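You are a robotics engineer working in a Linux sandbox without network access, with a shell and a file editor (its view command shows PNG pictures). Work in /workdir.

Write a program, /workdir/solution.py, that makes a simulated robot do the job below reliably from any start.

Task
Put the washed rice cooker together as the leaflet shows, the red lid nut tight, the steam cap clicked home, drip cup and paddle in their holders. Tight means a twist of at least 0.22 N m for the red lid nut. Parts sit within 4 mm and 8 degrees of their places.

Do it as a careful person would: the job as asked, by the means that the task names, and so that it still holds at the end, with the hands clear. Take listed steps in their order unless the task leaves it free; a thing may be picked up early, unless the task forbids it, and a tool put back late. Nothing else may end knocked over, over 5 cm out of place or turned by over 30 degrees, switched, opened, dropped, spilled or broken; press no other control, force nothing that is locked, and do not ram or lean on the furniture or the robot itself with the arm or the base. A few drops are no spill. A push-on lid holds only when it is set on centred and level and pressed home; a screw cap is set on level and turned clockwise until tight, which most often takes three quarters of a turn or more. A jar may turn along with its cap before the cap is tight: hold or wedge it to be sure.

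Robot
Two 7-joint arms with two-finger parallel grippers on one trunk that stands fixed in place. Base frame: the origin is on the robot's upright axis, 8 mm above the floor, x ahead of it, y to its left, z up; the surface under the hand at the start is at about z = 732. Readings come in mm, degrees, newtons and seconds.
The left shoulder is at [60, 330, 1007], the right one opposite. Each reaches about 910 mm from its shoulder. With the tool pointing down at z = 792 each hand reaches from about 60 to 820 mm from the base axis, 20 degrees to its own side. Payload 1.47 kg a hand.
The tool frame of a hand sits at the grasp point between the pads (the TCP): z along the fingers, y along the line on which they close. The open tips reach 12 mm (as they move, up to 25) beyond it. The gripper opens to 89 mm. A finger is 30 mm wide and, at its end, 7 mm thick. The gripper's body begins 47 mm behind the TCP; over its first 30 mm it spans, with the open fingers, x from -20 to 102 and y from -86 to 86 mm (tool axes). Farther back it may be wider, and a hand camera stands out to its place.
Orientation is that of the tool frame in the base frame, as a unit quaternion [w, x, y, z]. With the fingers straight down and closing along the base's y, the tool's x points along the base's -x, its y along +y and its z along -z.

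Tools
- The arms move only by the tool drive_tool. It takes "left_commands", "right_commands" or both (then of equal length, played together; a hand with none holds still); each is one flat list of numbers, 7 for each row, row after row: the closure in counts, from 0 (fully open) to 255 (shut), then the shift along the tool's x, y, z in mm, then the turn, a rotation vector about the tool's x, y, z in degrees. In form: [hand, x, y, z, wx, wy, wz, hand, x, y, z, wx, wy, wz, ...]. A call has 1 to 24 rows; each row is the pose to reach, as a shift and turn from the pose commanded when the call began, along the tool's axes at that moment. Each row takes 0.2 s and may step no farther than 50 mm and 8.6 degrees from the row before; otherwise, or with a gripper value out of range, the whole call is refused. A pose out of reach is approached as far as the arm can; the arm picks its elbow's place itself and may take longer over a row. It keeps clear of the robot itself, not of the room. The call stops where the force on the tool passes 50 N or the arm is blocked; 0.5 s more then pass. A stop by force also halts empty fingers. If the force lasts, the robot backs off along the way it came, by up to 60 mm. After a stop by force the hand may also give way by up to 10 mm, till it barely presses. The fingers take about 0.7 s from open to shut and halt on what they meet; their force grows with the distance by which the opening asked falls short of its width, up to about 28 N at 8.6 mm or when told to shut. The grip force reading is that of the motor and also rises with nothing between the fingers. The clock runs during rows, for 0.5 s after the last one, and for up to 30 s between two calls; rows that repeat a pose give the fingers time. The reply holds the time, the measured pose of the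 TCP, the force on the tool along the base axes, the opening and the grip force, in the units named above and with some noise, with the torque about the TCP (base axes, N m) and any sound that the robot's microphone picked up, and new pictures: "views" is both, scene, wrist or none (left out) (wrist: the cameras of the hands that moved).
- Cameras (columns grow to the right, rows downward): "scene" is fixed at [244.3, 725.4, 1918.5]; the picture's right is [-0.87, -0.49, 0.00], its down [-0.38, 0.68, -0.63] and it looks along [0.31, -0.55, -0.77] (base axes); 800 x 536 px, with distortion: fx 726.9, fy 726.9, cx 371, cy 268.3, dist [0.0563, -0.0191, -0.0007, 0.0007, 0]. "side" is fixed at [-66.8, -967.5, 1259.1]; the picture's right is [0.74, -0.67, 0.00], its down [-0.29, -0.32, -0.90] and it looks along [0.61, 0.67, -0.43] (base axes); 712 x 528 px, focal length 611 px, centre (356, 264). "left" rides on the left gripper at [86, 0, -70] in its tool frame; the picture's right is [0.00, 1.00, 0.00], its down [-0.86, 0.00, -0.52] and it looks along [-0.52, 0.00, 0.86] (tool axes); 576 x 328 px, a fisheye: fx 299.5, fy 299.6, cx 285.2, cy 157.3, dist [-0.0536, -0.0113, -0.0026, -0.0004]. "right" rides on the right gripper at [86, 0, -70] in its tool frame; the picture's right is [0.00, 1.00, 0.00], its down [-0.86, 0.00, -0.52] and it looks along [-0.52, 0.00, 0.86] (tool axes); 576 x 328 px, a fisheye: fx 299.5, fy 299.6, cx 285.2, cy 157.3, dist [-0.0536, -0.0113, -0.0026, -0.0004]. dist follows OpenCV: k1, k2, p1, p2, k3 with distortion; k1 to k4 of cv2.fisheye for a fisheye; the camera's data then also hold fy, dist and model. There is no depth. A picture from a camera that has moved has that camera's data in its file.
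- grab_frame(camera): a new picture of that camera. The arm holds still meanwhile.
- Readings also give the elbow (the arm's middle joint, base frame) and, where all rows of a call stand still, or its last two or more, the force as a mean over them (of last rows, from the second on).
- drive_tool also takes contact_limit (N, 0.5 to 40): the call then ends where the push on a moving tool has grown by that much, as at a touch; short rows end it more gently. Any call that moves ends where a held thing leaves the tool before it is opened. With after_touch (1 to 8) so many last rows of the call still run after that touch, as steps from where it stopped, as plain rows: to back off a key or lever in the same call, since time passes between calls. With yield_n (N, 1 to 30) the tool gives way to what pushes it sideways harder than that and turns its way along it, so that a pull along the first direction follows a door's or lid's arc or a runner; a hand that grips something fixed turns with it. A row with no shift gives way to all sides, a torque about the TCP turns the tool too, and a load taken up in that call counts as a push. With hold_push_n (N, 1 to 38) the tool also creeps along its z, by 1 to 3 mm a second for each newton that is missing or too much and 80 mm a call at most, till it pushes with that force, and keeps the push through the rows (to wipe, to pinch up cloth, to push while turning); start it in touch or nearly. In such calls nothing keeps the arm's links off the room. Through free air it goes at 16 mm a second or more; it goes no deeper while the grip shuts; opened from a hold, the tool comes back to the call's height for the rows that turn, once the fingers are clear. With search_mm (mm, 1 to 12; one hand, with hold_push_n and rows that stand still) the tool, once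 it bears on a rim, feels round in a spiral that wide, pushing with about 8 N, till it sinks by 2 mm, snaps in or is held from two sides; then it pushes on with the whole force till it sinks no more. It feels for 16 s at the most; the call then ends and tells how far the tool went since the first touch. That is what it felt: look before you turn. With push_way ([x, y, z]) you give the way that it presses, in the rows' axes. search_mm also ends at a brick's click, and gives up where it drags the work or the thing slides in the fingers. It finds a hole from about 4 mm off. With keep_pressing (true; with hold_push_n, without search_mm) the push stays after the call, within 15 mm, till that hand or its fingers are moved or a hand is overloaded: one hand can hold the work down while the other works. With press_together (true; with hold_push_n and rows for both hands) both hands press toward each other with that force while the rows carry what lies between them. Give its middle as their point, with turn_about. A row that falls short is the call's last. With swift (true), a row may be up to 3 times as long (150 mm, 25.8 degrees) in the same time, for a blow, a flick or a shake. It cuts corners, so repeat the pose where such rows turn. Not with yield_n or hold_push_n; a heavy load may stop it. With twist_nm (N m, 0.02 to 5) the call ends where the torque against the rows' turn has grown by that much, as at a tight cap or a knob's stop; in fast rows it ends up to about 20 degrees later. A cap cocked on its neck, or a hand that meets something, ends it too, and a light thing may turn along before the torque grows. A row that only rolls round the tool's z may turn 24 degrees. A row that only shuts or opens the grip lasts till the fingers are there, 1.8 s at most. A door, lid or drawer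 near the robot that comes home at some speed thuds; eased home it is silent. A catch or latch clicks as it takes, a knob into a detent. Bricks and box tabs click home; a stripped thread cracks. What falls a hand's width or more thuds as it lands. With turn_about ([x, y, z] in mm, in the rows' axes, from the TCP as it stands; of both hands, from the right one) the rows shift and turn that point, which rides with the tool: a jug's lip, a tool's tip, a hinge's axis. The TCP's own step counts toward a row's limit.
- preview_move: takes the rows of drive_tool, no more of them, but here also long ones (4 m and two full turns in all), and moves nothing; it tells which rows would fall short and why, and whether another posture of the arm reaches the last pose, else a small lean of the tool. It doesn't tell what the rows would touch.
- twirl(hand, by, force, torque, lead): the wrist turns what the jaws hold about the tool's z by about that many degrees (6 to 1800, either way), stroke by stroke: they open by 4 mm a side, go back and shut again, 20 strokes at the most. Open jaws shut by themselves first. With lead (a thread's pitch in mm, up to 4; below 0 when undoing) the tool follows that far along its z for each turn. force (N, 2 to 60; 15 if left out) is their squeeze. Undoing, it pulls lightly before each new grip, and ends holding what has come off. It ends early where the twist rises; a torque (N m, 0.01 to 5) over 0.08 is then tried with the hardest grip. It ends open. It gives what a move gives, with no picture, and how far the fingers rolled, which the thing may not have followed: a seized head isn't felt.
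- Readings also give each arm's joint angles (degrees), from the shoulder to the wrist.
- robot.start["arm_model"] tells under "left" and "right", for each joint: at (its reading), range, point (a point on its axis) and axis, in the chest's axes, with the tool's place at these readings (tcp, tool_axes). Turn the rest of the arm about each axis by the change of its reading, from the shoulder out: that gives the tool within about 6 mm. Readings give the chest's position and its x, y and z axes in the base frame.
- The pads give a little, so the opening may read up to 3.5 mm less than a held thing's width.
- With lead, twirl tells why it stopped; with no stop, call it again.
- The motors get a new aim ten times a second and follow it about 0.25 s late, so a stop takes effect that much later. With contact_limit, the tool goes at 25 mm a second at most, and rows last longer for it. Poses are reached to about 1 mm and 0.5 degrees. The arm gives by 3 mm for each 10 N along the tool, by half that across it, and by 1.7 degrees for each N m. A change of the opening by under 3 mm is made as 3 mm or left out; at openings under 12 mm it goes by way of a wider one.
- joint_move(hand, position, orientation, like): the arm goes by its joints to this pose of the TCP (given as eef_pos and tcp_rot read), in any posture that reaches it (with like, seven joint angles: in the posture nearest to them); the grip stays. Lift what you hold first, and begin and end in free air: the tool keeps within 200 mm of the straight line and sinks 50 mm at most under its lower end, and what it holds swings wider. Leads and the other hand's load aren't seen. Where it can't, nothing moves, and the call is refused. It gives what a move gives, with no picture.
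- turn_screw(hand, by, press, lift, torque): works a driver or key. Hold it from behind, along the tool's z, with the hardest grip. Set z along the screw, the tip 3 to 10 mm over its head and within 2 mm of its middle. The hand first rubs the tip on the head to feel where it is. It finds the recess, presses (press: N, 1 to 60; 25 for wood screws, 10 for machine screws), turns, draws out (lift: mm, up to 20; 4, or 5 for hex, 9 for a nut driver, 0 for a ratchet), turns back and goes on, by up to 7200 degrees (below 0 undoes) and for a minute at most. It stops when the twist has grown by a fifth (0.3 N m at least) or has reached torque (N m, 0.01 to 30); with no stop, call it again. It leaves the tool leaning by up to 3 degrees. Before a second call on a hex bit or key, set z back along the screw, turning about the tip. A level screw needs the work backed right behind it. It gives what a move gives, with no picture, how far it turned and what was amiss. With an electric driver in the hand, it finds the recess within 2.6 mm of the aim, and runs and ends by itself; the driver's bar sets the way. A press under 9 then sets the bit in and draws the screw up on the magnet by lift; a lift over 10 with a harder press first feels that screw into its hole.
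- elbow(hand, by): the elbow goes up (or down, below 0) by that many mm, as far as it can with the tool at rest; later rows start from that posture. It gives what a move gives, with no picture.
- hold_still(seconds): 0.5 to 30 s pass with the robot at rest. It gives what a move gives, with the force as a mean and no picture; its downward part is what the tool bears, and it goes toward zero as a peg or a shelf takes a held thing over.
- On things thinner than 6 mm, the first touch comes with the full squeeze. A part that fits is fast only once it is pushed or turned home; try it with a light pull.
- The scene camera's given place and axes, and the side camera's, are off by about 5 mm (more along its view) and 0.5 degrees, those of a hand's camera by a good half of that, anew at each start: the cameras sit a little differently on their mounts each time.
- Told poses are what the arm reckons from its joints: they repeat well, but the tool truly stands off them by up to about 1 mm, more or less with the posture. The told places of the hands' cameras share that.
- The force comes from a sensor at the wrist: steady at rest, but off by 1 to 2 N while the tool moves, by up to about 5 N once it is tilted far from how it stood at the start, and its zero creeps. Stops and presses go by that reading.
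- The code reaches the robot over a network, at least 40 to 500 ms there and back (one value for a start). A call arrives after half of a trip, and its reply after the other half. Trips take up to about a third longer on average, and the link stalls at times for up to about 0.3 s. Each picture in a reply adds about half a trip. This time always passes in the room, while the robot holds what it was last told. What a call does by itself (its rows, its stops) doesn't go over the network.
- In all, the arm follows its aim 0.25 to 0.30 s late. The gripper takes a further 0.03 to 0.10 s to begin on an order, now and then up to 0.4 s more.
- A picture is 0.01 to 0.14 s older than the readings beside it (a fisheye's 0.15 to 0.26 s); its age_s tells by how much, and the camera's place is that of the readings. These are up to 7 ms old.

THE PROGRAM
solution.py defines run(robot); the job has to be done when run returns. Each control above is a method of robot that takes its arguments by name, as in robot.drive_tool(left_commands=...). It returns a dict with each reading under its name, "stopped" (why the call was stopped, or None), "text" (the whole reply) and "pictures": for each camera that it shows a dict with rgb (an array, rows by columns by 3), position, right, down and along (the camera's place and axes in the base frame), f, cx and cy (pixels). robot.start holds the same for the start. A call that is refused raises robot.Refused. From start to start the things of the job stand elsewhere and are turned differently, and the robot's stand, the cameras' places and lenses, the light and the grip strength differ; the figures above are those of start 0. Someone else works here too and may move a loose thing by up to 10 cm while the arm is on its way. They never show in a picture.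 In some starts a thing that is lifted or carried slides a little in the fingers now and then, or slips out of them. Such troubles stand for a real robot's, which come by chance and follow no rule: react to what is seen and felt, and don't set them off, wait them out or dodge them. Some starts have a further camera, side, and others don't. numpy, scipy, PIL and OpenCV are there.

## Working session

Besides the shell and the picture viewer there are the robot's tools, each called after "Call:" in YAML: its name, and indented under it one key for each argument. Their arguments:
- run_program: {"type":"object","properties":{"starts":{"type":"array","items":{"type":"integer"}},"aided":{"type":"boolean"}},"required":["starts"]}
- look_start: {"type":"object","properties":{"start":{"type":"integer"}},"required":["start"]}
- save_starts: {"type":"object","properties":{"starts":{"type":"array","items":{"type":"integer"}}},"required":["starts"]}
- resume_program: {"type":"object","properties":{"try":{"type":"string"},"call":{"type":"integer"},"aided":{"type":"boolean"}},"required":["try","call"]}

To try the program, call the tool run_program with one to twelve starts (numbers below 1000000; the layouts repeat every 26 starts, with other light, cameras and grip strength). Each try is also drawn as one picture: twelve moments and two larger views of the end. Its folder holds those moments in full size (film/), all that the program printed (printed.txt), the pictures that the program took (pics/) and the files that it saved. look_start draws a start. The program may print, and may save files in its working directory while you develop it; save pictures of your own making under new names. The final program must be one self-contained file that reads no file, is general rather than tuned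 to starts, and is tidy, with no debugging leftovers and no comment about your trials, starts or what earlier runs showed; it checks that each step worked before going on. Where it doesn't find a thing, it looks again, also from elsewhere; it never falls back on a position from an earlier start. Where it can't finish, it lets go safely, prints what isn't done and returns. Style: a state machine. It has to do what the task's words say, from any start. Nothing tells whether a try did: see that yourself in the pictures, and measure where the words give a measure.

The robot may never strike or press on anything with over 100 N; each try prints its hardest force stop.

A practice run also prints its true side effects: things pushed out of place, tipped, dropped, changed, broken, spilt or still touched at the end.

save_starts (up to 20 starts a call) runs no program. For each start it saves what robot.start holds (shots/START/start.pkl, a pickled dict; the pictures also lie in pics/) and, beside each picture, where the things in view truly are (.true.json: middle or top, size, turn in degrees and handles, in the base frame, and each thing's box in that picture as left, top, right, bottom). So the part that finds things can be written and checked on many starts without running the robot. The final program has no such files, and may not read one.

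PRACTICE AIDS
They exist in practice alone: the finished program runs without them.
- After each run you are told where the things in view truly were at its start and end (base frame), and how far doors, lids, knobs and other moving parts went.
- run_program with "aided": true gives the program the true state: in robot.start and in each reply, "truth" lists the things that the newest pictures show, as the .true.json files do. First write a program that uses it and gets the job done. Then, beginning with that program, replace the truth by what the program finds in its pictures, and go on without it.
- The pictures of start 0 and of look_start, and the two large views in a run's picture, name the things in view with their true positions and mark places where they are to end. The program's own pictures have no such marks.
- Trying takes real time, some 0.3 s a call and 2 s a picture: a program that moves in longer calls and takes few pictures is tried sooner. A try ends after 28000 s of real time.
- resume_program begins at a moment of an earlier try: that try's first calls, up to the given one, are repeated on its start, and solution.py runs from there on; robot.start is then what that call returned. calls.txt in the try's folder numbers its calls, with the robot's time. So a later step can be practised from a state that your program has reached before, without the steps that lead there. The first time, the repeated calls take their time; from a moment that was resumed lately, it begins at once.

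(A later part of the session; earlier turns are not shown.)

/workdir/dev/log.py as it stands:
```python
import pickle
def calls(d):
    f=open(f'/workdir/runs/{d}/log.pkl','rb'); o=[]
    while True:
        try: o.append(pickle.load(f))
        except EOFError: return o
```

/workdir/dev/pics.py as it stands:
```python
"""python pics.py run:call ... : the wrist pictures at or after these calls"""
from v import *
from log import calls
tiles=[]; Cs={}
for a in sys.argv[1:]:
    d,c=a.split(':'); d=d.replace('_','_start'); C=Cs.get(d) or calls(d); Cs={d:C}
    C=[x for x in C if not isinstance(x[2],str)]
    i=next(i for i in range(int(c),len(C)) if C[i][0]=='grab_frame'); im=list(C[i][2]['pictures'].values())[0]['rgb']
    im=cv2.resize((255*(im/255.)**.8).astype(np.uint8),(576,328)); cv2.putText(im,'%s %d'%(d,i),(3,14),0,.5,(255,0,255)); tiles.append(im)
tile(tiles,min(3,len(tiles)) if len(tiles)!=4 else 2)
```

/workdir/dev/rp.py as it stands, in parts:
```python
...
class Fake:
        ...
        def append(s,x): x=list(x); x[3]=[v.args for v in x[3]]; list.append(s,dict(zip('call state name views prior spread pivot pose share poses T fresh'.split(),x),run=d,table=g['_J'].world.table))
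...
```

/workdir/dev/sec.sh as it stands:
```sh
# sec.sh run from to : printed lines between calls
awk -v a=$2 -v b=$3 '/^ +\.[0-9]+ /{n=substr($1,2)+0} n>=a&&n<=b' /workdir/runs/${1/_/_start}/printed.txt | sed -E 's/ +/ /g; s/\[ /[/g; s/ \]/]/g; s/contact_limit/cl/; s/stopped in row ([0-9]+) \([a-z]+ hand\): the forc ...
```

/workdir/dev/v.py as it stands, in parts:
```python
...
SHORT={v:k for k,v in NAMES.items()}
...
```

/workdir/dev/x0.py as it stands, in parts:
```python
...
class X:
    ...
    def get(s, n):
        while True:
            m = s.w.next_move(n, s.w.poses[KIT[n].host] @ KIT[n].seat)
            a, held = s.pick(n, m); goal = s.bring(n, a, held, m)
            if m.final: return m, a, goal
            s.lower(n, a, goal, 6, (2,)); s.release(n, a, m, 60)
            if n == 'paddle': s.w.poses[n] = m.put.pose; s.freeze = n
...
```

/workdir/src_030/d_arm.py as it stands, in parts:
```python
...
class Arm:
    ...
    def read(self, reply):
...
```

View /workdir/dev/a.png

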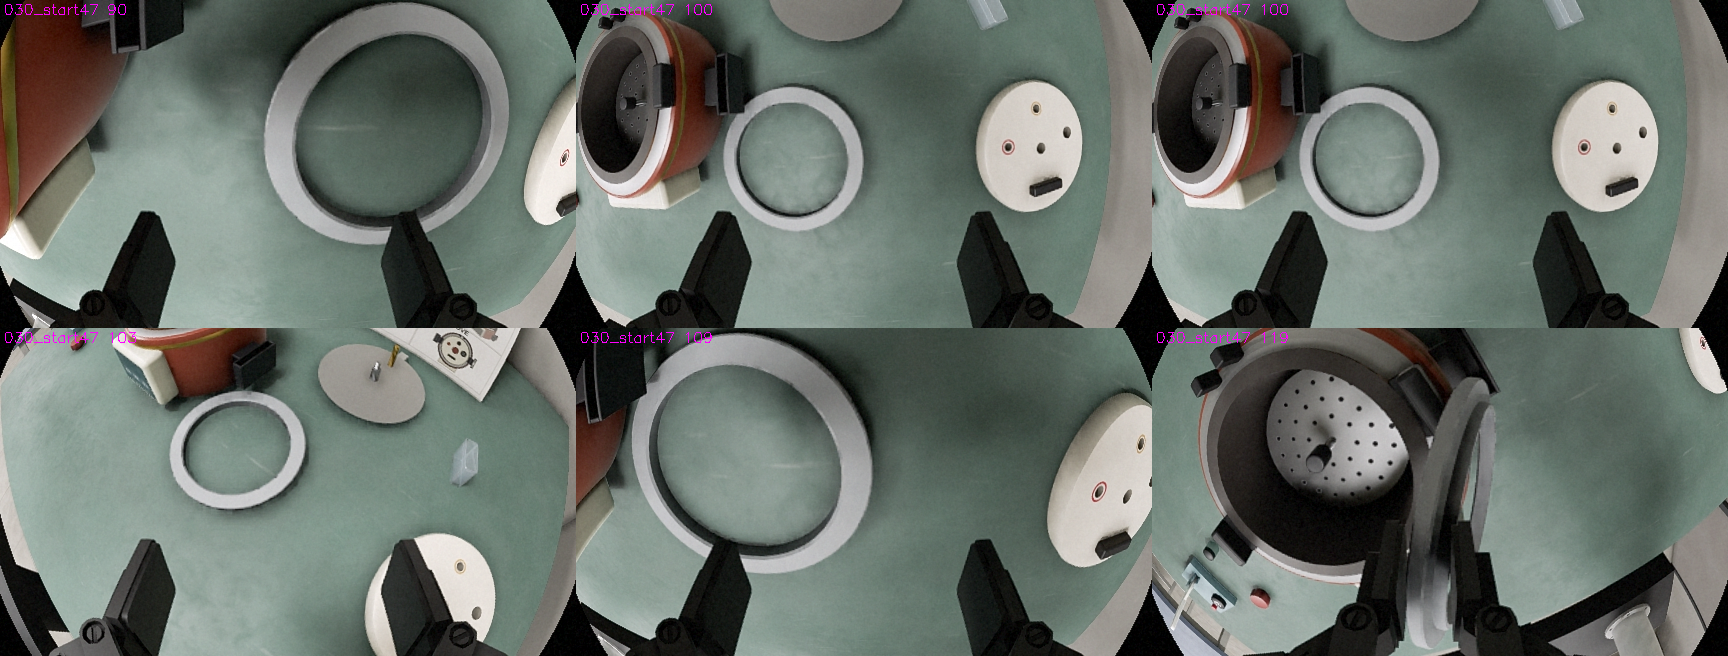

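```bash
cd /workdir; bash dev/sec.sh 030_40 30 90 170| grep -v "^ hunt.*0\.[0-3]"; cd dev; python pics.py 030_40:40 030_40:47 030_40:51 030_40:58 030_40:68 030_40:76
```

```text
 .30 l [180 -6.3 -0.5 34. -0.5 0 0.5] [849.9 267. 903.5] F [0.2 -0.6 0.1] T0.01 w 26.1 
 .31 l [180 0 0.4 0 0 0 -0.] [850.3 266.4 903.1] F [0.2 -0.3 0.2] T-0.02 w 26.1 
 .32 l [180 -18.4 0 22. 0 0 0.] {'cl': 4} [849.9 266.5 874.8] F [0.4 -0.3 0.2] T-0.01 w 26.1 
 .33 l [180 -5.4 0 6.4 0 0 0.] {'cl': 3} [850.5 266.3 870.6] F [0.2 -0.1 1.] T-0.01 w 26.1 TOUCH9
 .34 l [180 -2.7 0 3.2 0 0 0.] {'cl': 3} [850.6 266.1 870.6] F [0 -0.1 1.] T0.00 w 25.7 TOUCH5
 .35 l [180 0 0 0 0 0 0.] [850.7 266. 870.6] F [0.1 -0.2 0.7] T-0.01 w 25.7 
 .36 l [255. 0 0 0 0 0 -0.] [850.4 266.5 870.7] F [-0.8 -0.8 0.5] T-0.07 w 12.9 
 .37 l [255. 32.1 0 -38.3 0 0 -0.] [849.8 267. 920.] F [0.4 -0.3 -4.7] T-0.01 w 14.9 
== carry ['pot'] call 37 t 75 cpu 21
 .38 l [255. 110.1 -17.4 -168.7 0 0 0.1] [820.3 268.7 1119.7] F [0.2 -0.3 -4.] T-0.01 w 16.5 
 .39 l [255. -244.8 87.9 -100.6 -15.2 -0.1 17.9] [652.3 61. 1039.6] F [0.2 -0.2 -4.5] T-0.03 w 17.2 
== align ['pot'] call 39 t 83 cpu 21
 track see_held pot 0.24 d [-1.8 0.1 2.2] [0.2 1.8 0.6] err [2.8 -19.6 31.] yaw -0.8 tilt 1.9/19 | prior err [1.7 -20.2 34.8] yaw -0.4 tilt 0.5/19
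 track sight body 0.20 d [-0.4 0 0.] [0 0 0.3] err [1.9 -0.1 1.2] yaw -0.2 tilt 0.0/0 | prior err [2.3 0 1.2] yaw -0.5 tilt 0.0/0
 .42 l [255. -17.6 -6.5 21.2 -14.7 -0.8 -11.2] [652.1 66.9 1013.9] F [0.3 0.2 0.5] T-0.07 w 0.0 stopped in row 10 (left hand): the held thing left the tool; the comma
Trouble: the left arm was stopped on its way: stopped in row 10 (left hand): the held thing left the tool; the commanded pose is now the measured one
== recover ['pot'] call 42 t 87 cpu 21
 .43 l [180 0 0 0 0 0 0.] [652. 66.9 1013.8] F [-0.1 0 0.1] T-0.03 w 26.1 
 .44 l [180 27. 13.9 -33.2 0 0 0.] [651.9 66.9 1059.1] F [0.1 0.1 -0.1] T-0.05 w 26.1 
== search ['pot'] call 44 t 90 cpu 21
 .45 l J [-20 -39 0 139 0 60 -1] [400.2 459.6 1079.6] F [-0.1 -0.4 0.1] T-0.01 w 26.1 
 .46 r J [25 25 0 85 0 48 0] [675.9 -34.7 1007.3] F [-0.2 -0.4 -0.1] T0.01 w 88.8 
 .49 r J [-2 14 4 114 69 54 -113] [626.6 -167.5 968.2] F [-0.3 -0.3 -0.2] T-0.01 w 88.8 
 .52 r J [53 14 -3 114 -70 54 114] [542.4 9.3 966.8] F [-0.4 -0.1 0.1] T0.03 w 88.8 
 track follow body 0.35 d [-1.5 0.2 -0.1] [0 0 -0.1] err [0.7 0 1.1] yaw -0.6 tilt 0.0/0 | prior err [2.3 0 1.2] yaw -0.5 tilt 0.0/0
 track sight pot 0.18 d [1.6 -1.1 -0.5] [0 0 0.2] err [1.8 6.9 -54.8] yaw 0.7 tilt 0.0/20 | prior err [0 7.8 -54.3] yaw 0.5 tilt 0.0/20
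 find pot 0.87 err [-0.2 0.6 0.5] yaw 0.5 tilt 19.8/20 propped
== plan ['pot'] call 54 t 110 cpu 31
 move right final w 12 lean 30 cost 7.6 [30 24. 0 96. 12. 28. 18.] [36. 34. -1. 90 -25. 31. 46.]
== approach ['pot'] call 54 t 110 cpu 33
 .55 r J [27 17 1 94 12 36 18] [652.9 2.3 1052.5] F [-0.1 0.1 0.] T-0.01 w 88.8 
 track approach pot 0.88 d [0.2 -0.1 -0.2] [0 0 0.2] err [-0.1 0.5 0.3] yaw 0.7 tilt 19.8/20 | prior err [-0.2 0.6 0.5] yaw 0.5 tilt 19.8/20
== grasp ['pot'] call 57 t 126 cpu 33
 .58 r [180 0 0 0 0 0 0.] [653. 2.2 1052.6] F [-0.2 0.1 0.1] T-0.01 w 26.1 
 .59 r [180 -6.2 0.2 36.6 0.1 -0.1 -0.2] [663.5 16.3 1019.6] F [-0.2 0 0.2] T-0.01 w 26.1 
 .60 r [180 -0.3 0.6 -0.1 0 0 0.] [663.4 14.5 1019.] F [-0.3 -0.1 0.] T0.00 w 26.1 
 .61 r [180 0 -0.7 0.1 0 0 0.] [663.2 16. 1018.9] F [-0.2 -0.3 0.2] T0.01 w 26.1 
 .62 r [180 -14.7 0 27.9 0 0 0.] {'cl': 4} [661.7 26.3 989.3] F [-0.2 -0.2 0.2] T0.01 w 26.1 
 .63 r [255. 0 0 0 0 0 0.] [662. 25.9 989.2] F [0.7 -0.8 0.] T0.08 w 13.2 
 .64 r [255. 23.4 -0.1 -44.2 0 0 0.] [664.6 8.9 1036.3] F [-0.1 0 -4.6] T0.00 w 13.2 
== carry ['pot'] call 64 t 138 cpu 33
 .65 r [255. -7.4 -50.7 10.3 -17.1 1.9 -10.] [655.8 60.5 1041.5] F [-0.1 -0.1 -4.7] T-0.03 w 17.5 
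== align ['pot'] call 65 t 140 cpu 33
 track see_held pot 0.20 d [0.8 -0.2 0.9] [0.4 -2.3 -0.4] err [1.4 9.7 75.3] yaw 16.0 tilt 2.1/34 | prior err [1.6 9.4 75.8] yaw 15.5 tilt 0.3/34
Trouble: the inner pot does not sit in the fingers as it should
== recover ['pot'] call 67 t 142 cpu 36
 .68 r [180 0 0 0 0 0 0.] [655.1 61.3 1042.] F [-0.1 0.1 0.1] T-0.01 w 26.1 
 .69 r [180 22.4 0.1 -39. 0 0 0.] [655.1 60.9 1086.3] F [-0.1 0 -0.1] T-0.01 w 26.1 
== search ['pot'] call 69 t 148 cpu 36
 .70 r J [25 25 0 84 0 49 0] [677.5 -35.3 1006.5] F [0 -0.2 0.1] T0.01 w 26.1 
 .71 r [0 0 0 0 0 0 -0.] [677.4 -34.9 1006.7] F [-0.2 0 0.] T-0.01 w 88.8 
 .74 r J [0 14 2 113 70 54 -114] [627.9 -166.7 967.2] F [-0.1 -0.2 -0.3] T0.01 w 88.8 
 .77 r J [51 14 -2 113 -70 54 114] [544. 10 967.4] F [-0.3 0.1 -0.1] T-0.01 w 88.8 
 track follow body 0.39 d [-1.6 0.5 -0.2] [0 0 -0.1] err [0.6 0.2 1.] yaw -0.6 tilt 0.0/0 | prior err [2.3 0 1.2] yaw -0.5 tilt 0.0/0
 track sight pot 0.21 d [1.3 -0.2 -0.5] [0 0 -0.2] err [2.3 9.8 -61.9] yaw 15.2 tilt 0.0/29 | prior err [1. 9.8 -61.3] yaw 15.5 tilt 0.0/29
 find pot 0.42 err [-2.6 -3.2 0.] yaw 6.9 tilt 33.0/29 propped
 .80 r J [-20 -39 -1 139 0 60 -1] [399.6 -460.4 1079.5] F [-0.6 -0.1 0.] T0.01 w 88.8 
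 .81 l J [39 29 -2 87 -65 52 105] [693.1 22.1 1005.1] F [11.4 23.8 38.5] T0.23 w 22.8 
 .82 l [0 0 0 0 0 0 -0.] [688.5 14.4 993.3] F [9.3 15.4 26.3] T0.56 w 87.5 
 .85 l J [-2 27 1 82 60 59 -93] [741.9 185.8 1057.5] F [-0.1 0.1 -0.3] T0.01 w 88.8 
 .86 l J [-2 32 4 88 65 53 -104] [742.1 185.2 966.4] F [-0.5 0.6 -0.3] T0.04 w 88.8 
 .89 l J [20 25 0 95 0 22 0] [736. 83.2 997.2] F [0 0.2 -0.2] T-0.05 w 88.8 
 track sight pot 0.28 d [-1. -0.2 -0.6] [0 0 -0.7] err [-4. 64.5 -56.9] yaw 22.8 tilt 0.0/23 | prior err [-3. 64.8 -56.3] yaw 23.5 tilt 0.0/23
 find pot 0.54 err [15.5 41.5 -97.1] yaw -57.3 tilt 34.9/23 propped
```

View /workdir/dev/a.png

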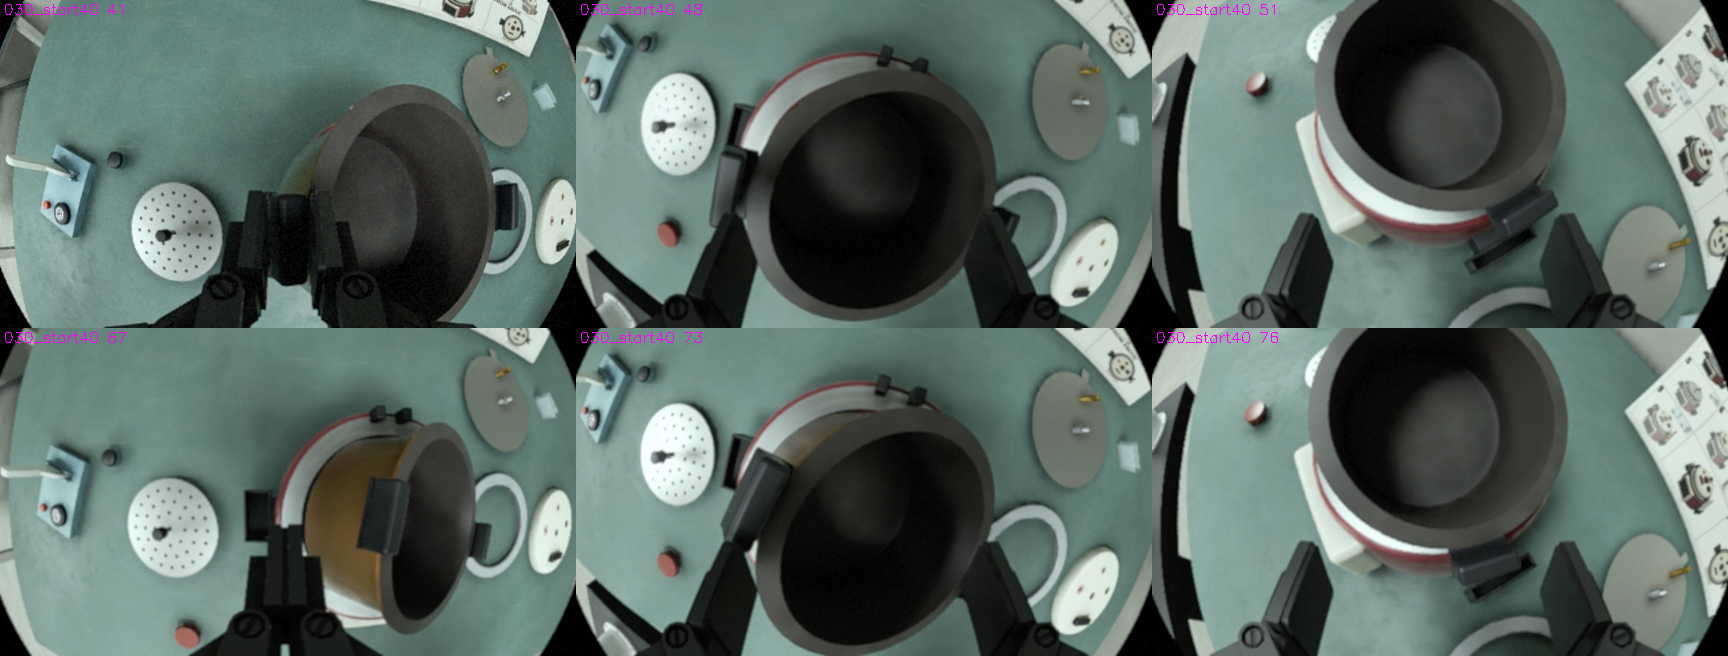

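```bash
cd /workdir/dev; cat > g1.py <<'E'
from v import *
from log import calls
import re
for d in sorted(x.split('/')[-1] for p in sys.argv[1:] for x in glob.glob('/workdir/runs/%s*'%p)):
    C=[x for x in calls(d)[:70] if not isinstance(x[2],str)]; o=[]; on=False
    for k,kw,r in C:
        if k=='drive_tool' and kw.get('left_commands',[0])[0]==255 and len(o)<5:
            if not on: g=r['left_grasp_force']; t0=r['time']
            on=True; o.append('%.1f@%.0f'%(r['left_width'],r['time']-t0))
        if on and k=='grab_frame':
            T={SHORT.get(t['name']):t for t in r['truth']}; o.append('tilt %s'%T['pot']['tilt']); break
    L=open('/workdir/runs/%s/printed.txt'%d).read()
    print(d,'grip',g,*o,'drops',len(re.findall(r'Trouble.*(left the tool|slipped)',L)),'slides',len(re.findall(r'see_held \w+ 0\.[0-5]',L)))
E
python g1.py 020 022 030 | sort -k3 -n
```

```text
022_start5 grip 17.5 0.0@0 tilt 0 drops 0 slides 0
022_start12 grip 20.1 12.9@0 14.9@4 14.9@6 18.2@10 18.5@13 tilt 14 drops 1 slides 5
030_start40 grip 20.7 12.9@0 14.9@4 16.5@7 17.2@12 tilt 19 drops 4 slides 3
020_start23 grip 21.6 13.2@0 13.7@3 14.1@9 14.1@12 tilt 4 drops 0 slides 0
020_start9 grip 21.6 drops 0 slides 0
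030_start43 grip 21.7 12.8@0 13.3@4 13.6@7 13.6@11 13.6@14 tilt 3 drops 0 slides 0
030_start45 grip 22.2 12.7@0 13.2@4 13.7@8 13.7@11 13.7@16 tilt 3 drops 2 slides 1
022_start1 grip 22.7 12.8@0 13.1@3 13.1@6 13.1@9 13.7@12 tilt 2 drops 0 slides 0
022_start6 grip 22.7 0.0@0 tilt 0 drops 0 slides 4
030_start42 grip 22.8 12.8@0 13.6@4 13.6@7 13.6@10 13.6@14 tilt 3 drops 0 slides 0
022_start7 grip 23.4 0.0@0 tilt 0 drops 0 slides 3
020_start2 grip 27.2 12.9@0 13.2@4 13.2@8 13.2@11 13.2@14 tilt 1 drops 0 slides 0
022_start8 grip 27.4 13.0@0 13.3@4 13.3@7 13.3@11 13.3@14 tilt 1 drops 2 slides 2
022_start9 grip 27.4 drops 0 slides 0
030_start44 grip 27.6 13.2@0 13.2@4 13.2@8 13.2@11 13.2@15 tilt 1 drops 0 slides 0
030_start41 grip 27.8 12.7@0 13.2@3 13.2@7 13.2@10 13.2@13 tilt 2 drops 5 slides 2
030_start46 grip 27.9 12.8@0 13.2@3 13.2@7 13.2@10 13.2@14 tilt 2 drops 2 slides 0
020_start19 grip 28.0 12.7@0 13.2@4 13.2@10 13.2@14 tilt 2 drops 1 slides 0
022_start0 grip 28.0 12.9@0 13.2@3 13.2@9 13.2@13 tilt 2 drops 1 slides 1
022_start3 grip 28.0 12.9@0 13.1@3 13.1@7 13.1@11 13.1@15 tilt 1 drops 1 slides 1
022_start4 grip 28.0 13.3@0 13.3@3 13.3@5 13.3@8 13.3@12 tilt 1 drops 1 slides 0
022_start10 grip 28.1 12.9@0 13.3@4 13.3@8 13.3@11 13.3@14 tilt 1 drops 0 slides 0
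030_start39 grip 28.1 12.8@0 13.2@4 13.2@8 14.4@12 14.4@16 tilt 8 drops 2 slides 2
022_start11 grip 28.2 12.9@0 13.2@3 13.2@7 13.2@11 13.2@15 tilt 2 drops 0 slides 1
030_start47 grip 28.4 12.7@0 13.3@3 13.3@5 13.3@9 13.3@12 tilt 1 drops 0 slides 1
030_start48 grip 28.4 12.7@0 13.3@3 13.3@7 13.3@11 14.0@14 tilt 7 drops 0 slides 1
```

```bash
cd /workdir; grep -nE "^== (plan|search|align|lower|check) \['cup|cup .*err|   move" runs/030_start39/printed.txt | awk -F: '$1>800' | sed -E 's/ +/ /g; s/\[ /[/g; s/d \[[^]]*\] \[[^]]*\]//; s/\| prior.*//' | cut -c1-120 | tail -42
```

```text
812: move right final w 20 lean -63 cost 2.6 [33. 47. 1. 89. 26. 23. -48.] [-20. 52. 1. 66. 55. 95. 54.]
872: move right final w 20 lean 0 cost 1.5 [1. 30. -0. 84. 2. 67. 86.] [2. 30. -0. 83. 0. 67. 88.]
908:== plan ['cup'] call 750 t 1339 cpu 32
909: move right relay w 22 lean 30 cost 1.6 [-22. 59. 0. 66. 2. 24. -4.] [41. 40. 2. 96. 44. 31. -83.]
913: track approach cup 0.76  err [1.2 0.7 -0.2] yaw 0.2 tilt 0.0/0 
930:== search ['cup'] call 766 t 1384 cpu 35
937: track sight cup 0.48  err [198.3 -425.2 62.1] yaw -4.6 tilt 0.0/89 
945: track sight cup 0.43  err [200.4 -426.9 62.7] yaw -4.4 tilt 0.0/89 
953: track sight cup 0.54  err [200.3 -426.3 62.3] yaw -4.6 tilt 0.0/89 
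958:== plan ['cup'] call 823 t 1542 cpu 71
959: move left relay w 49 lean 90 cost 3.9 [-7. 10. -0. 145. 0. 25. -0.] [20. 23. -0. 124. 0. 33. 50.]
962: track approach cup 0.70  err [-0.9 0.1 -1. ] yaw 89.2 tilt 90.0/89 
978:== plan ['cup'] call 838 t 1590 cpu 78
979: move left relay w 49 lean -35 cost 5.6 [5. 59. 0. 70. 28. 100. -152.] [25. 40. 0. 94. 14. 79. 18.]
983: track approach cup 0.49  err [0.2 -1.6 0.2] yaw 89.6 tilt 90.0/89 
1001:== search ['cup'] call 855 t 1639 cpu 86
1007: track sight cup 0.55  err [149. -209.5 62.3] yaw -35.6 tilt 0.0/89 
1013:== plan ['cup'] call 876 t 1688 cpu 98
1014: move left relay w 49 lean -35 cost 6.2 [3. 50. 0. 86. 34. 90. -151.] [25. 40. 0. 94. 14. 79. 18.]
1017: track approach cup 0.57  err [1.2 -1.2 1.1] yaw 89.2 tilt 90.0/89 
1034:== plan ['cup'] call 892 t 1739 cpu 105
1036: move right final w 50 lean 0 cost 0.9 [47. 30. -0. 106. 0. 45. 47.] [26. 44. 0. 73. -0. 63. -69.]
1040: track approach cup 0.52  err [0.4 0.4 -0.1] yaw 0.3 tilt 0.0/89 
1049:== align ['cup'] call 903 t 1768 cpu 106
1050: track see_held cup 0.66  err [-0.2 1.1 1.7] yaw 0.7 tilt 1.8/89 
1051: hunt cup 0.68 err [-0.2 1. 1.6] yaw 0.8 tilt 1.8/89
1053:== lower ['cup'] call 905 t 1770 cpu 106
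1062:== check ['cup'] call 912 t 1783 cpu 107
1064: track sight cup 0.60  err [-0.3 -0.4 -1.1] yaw -0.0 tilt 0.0/89 
```

```bash
cd /workdir/dev; python pics.py 030_39:768 030_39:820 030_39:825 030_39:841 030_39:895 030_39:904 030_39:913 030_39:754 030_44:462; python - <<'E'
from log import calls
C=[x for x in calls('030_start39') if not isinstance(x[2],str)]
last=None
for i,(k,kw,r) in enumerate(C):
    if k=='grab_frame' and i>745:
        t=[t for t in r['truth'] if 'cup' in t['name']]
        if t and t!=last: print(i,t[0]); last=t
E
bash sec.sh 030_39 766 824 120 | grep -v "^ \.[0-9]* . \["
```

```text
746 {'name': 'drip cup', 'centre': [797.0, -623.0, 764.0], 'size': [22.0, 50.0, 48.0], 'yaw': -110.0, 'tilt': 0, 'foot_top_z': [740.0, 788.0]}
771 {'name': 'drip cup', 'centre': [453.0, 378.0, 750.0], 'size': [22.0, 50.0, 48.0], 'yaw': -81.0, 'tilt': 89, 'foot_top_z': [739.0, 762.0]}
842 {'name': 'drip cup', 'centre': [520.0, 161.0, 750.0], 'size': [22.0, 50.0, 48.0], 'yaw': -60.0, 'tilt': 89, 'foot_top_z': [739.0, 762.0]}
859 {'name': 'drip cup', 'centre': [504.0, 160.0, 750.0], 'size': [22.0, 50.0, 48.0], 'yaw': -50.0, 'tilt': 89, 'foot_top_z': [739.0, 762.0]}
897 {'name': 'drip cup', 'centre': [440.0, 80.0, 764.0], 'size': [22.0, 50.0, 48.0], 'yaw': 1.0, 'tilt': 89, 'foot_top_z': [739.0, 790.0]}
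905 {'name': 'drip cup', 'centre': [654.0, -50.0, 868.0], 'size': [22.0, 50.0, 48.0], 'yaw': 94.0, 'tilt': 89, 'foot_top_z': [843.0, 894.0]}
914 {'name': 'drip cup', 'centre': [654.0, -50.0, 814.0], 'size': [22.0, 50.0, 48.0], 'yaw': 94.0, 'tilt': 89, 'foot_top_z': [789.0, 840.0]}
== search ['cup'] call 766 t 1384 cpu 35
 .767 r J [-21 -39 0 139 0 60 -1] [400.5 -459.4 1080.3] F [0.1 0.2 0.9] T-0.02 w 36.0 
 .768 l J [20 -11 0 131 0 38 0] [523.2 159.6 1000.3] F [-1.4 -0.3 0.8] T0.05 w 34.4 
 .772 l J [55 -15 4 146 -65 63 123] [393.2 102.1 960.1] F [-1.3 -0.3 1.2] T0.01 w 88.8 
 .775 l J [-16 -15 -2 146 65 63 -123] [461.9 285.4 959.9] F [-1.5 -0.5 -0.3] T0.19 w 88.8 
 track follow block 1.00 d [0.6 0.2 -0.6] [0 0 0.] err [1.2 0.9 -0.8] yaw 0.0 tilt 0.0/0 | prior err [0.5 1. -0.2] yaw -
 track sight cup 0.48 d [-2.2 2.1 -0.5] [0 0 -0.] err [198.3 -425.2 62.1] yaw -4.6 tilt 0.0/89 | prior err [200.6 -427.1
 .778 l J [-1 -10 2 147 1 22 0] [513.7 318.2 908.7] F [-1.5 -0.4 0.6] T0.05 w 88.8 
 .781 l J [21 -4 10 149 -79 53 137] [468.5 258.5 878.5] F [-1.3 -0.1 1.5] T-0.05 w 88.8 
 .784 l J [-17 -4 -11 149 79 53 -137] [471.3 379.6 878.7] F [-1.7 -0.4 0.1] T0.19 w 88.8 
 .787 l J [27 -6 4 126 1 38 0] [503. 57.3 1000.2] F [-1.8 -0.3 0.5] T0.08 w 88.8 
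 .790 l J [60 -11 6 142 -66 60 122] [365.4 27.8 960.4] F [-1.5 -0.1 0.9] T0.01 w 88.8 
 .793 l J [1 -11 -5 142 66 61 -122] [468.3 194.4 960.3] F [-1.7 -0.8 -0.2] T0.22 w 88.8 
 track follow block 1.00 d [0.6 0.3 -0.5] [0 0 0.1] err [1.3 1. -0.7] yaw 0.1 tilt 0.0/0 | prior err [0.5 1. -0.2] yaw -
 track sight cup 0.43 d [-0.2 0.2 0.2] [0 0 0.2] err [200.4 -426.9 62.7] yaw -4.4 tilt 0.0/89 | prior err [200.6 -427.1 
 .796 l J [-1 -5 5 140 1 23 -1] [542.8 297.2 912.9] F [-1.6 -0.3 0.8] T0.03 w 88.8 
 .799 l J [16 0 15 144 -80 52 135] [495.2 240.1 882.5] F [-1.4 -0.2 1.5] T-0.04 w 88.8 
 .802 l J [-9 0 -14 144 80 52 -134] [503.7 361.3 882.9] F [-1.7 -0.2 0.1] T0.18 w 88.8 
 .805 l J [4 -21 0 140 0 39 0] [503.4 299.8 999.7] F [-1.5 -0.2 0.7] T0.03 w 88.8 
 .808 l J [46 -22 4 152 -60 68 124] [396.1 209.1 960.2] F [-1.4 -0.3 1.6] T-0.03 w 88.8 
 .811 l J [-40 -22 -2 152 61 68 -125] [409.3 404. 959.7] F [-1.4 -0.5 0.1] T0.18 w 88.8 
 track follow block 1.00 d [0.3 -0.5 0.2] [0 0 0.] err [0.6 0.4 -0.] yaw -0.0 tilt 0.0/0 | prior err [0.5 1. -0.2] yaw -
 track sight cup 0.54 d [-0.2 0.8 -0.3] [0 0 0.1] err [200.3 -426.3 62.3] yaw -4.6 tilt 0.0/89 | prior err [200.6 -427.1
 .814 l J [-7 -21 0 163 0 16 0] [436.9 377.5 878.1] F [-1.3 -0.3 1.1] T0.03 w 88.8 
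 .817 l J [24 -9 7 160 -76 56 145] [401.1 312.5 848.3] F [-0.9 -0.3 1.8] T0.00 w 88.8 
 .820 l J [-41 -18 -5 161 70 58 -136] [385.9 432.2 888.6] F [-1.2 -0.4 0.3] T0.15 w 88.8 
 .821 l J [-40 -9 -6 160 76 56 -145] [386.1 432.5 848.] F [-1.3 -0.5 0.5] T0.17 w 88.8 
== plan ['cup'] call 823 t 1542 cpu 71
 move left relay w 49 lean 90 cost 3.9 [-7. 10 0 145. 0 25. -0.] [20 23. 0 124. 0 33. 50.]
== approach ['cup'] call 823 t 1542 cpu 78
 .824 l J [-18 -1 11 143 1 38 -1] [452.7 377.8 834.] F [-1.3 -0.7 0.6] T0.02 w 88.8 
 track approach cup 0.70 d [-0.5 0.3 0.] [0 0 1.4] err [-0.9 0.1 -1.] yaw 89.2 tilt 90.0/89 | prior err [-0.4 -0.2 -1.1]
== grasp ['cup'] call 826 t 1562 cpu 78
```

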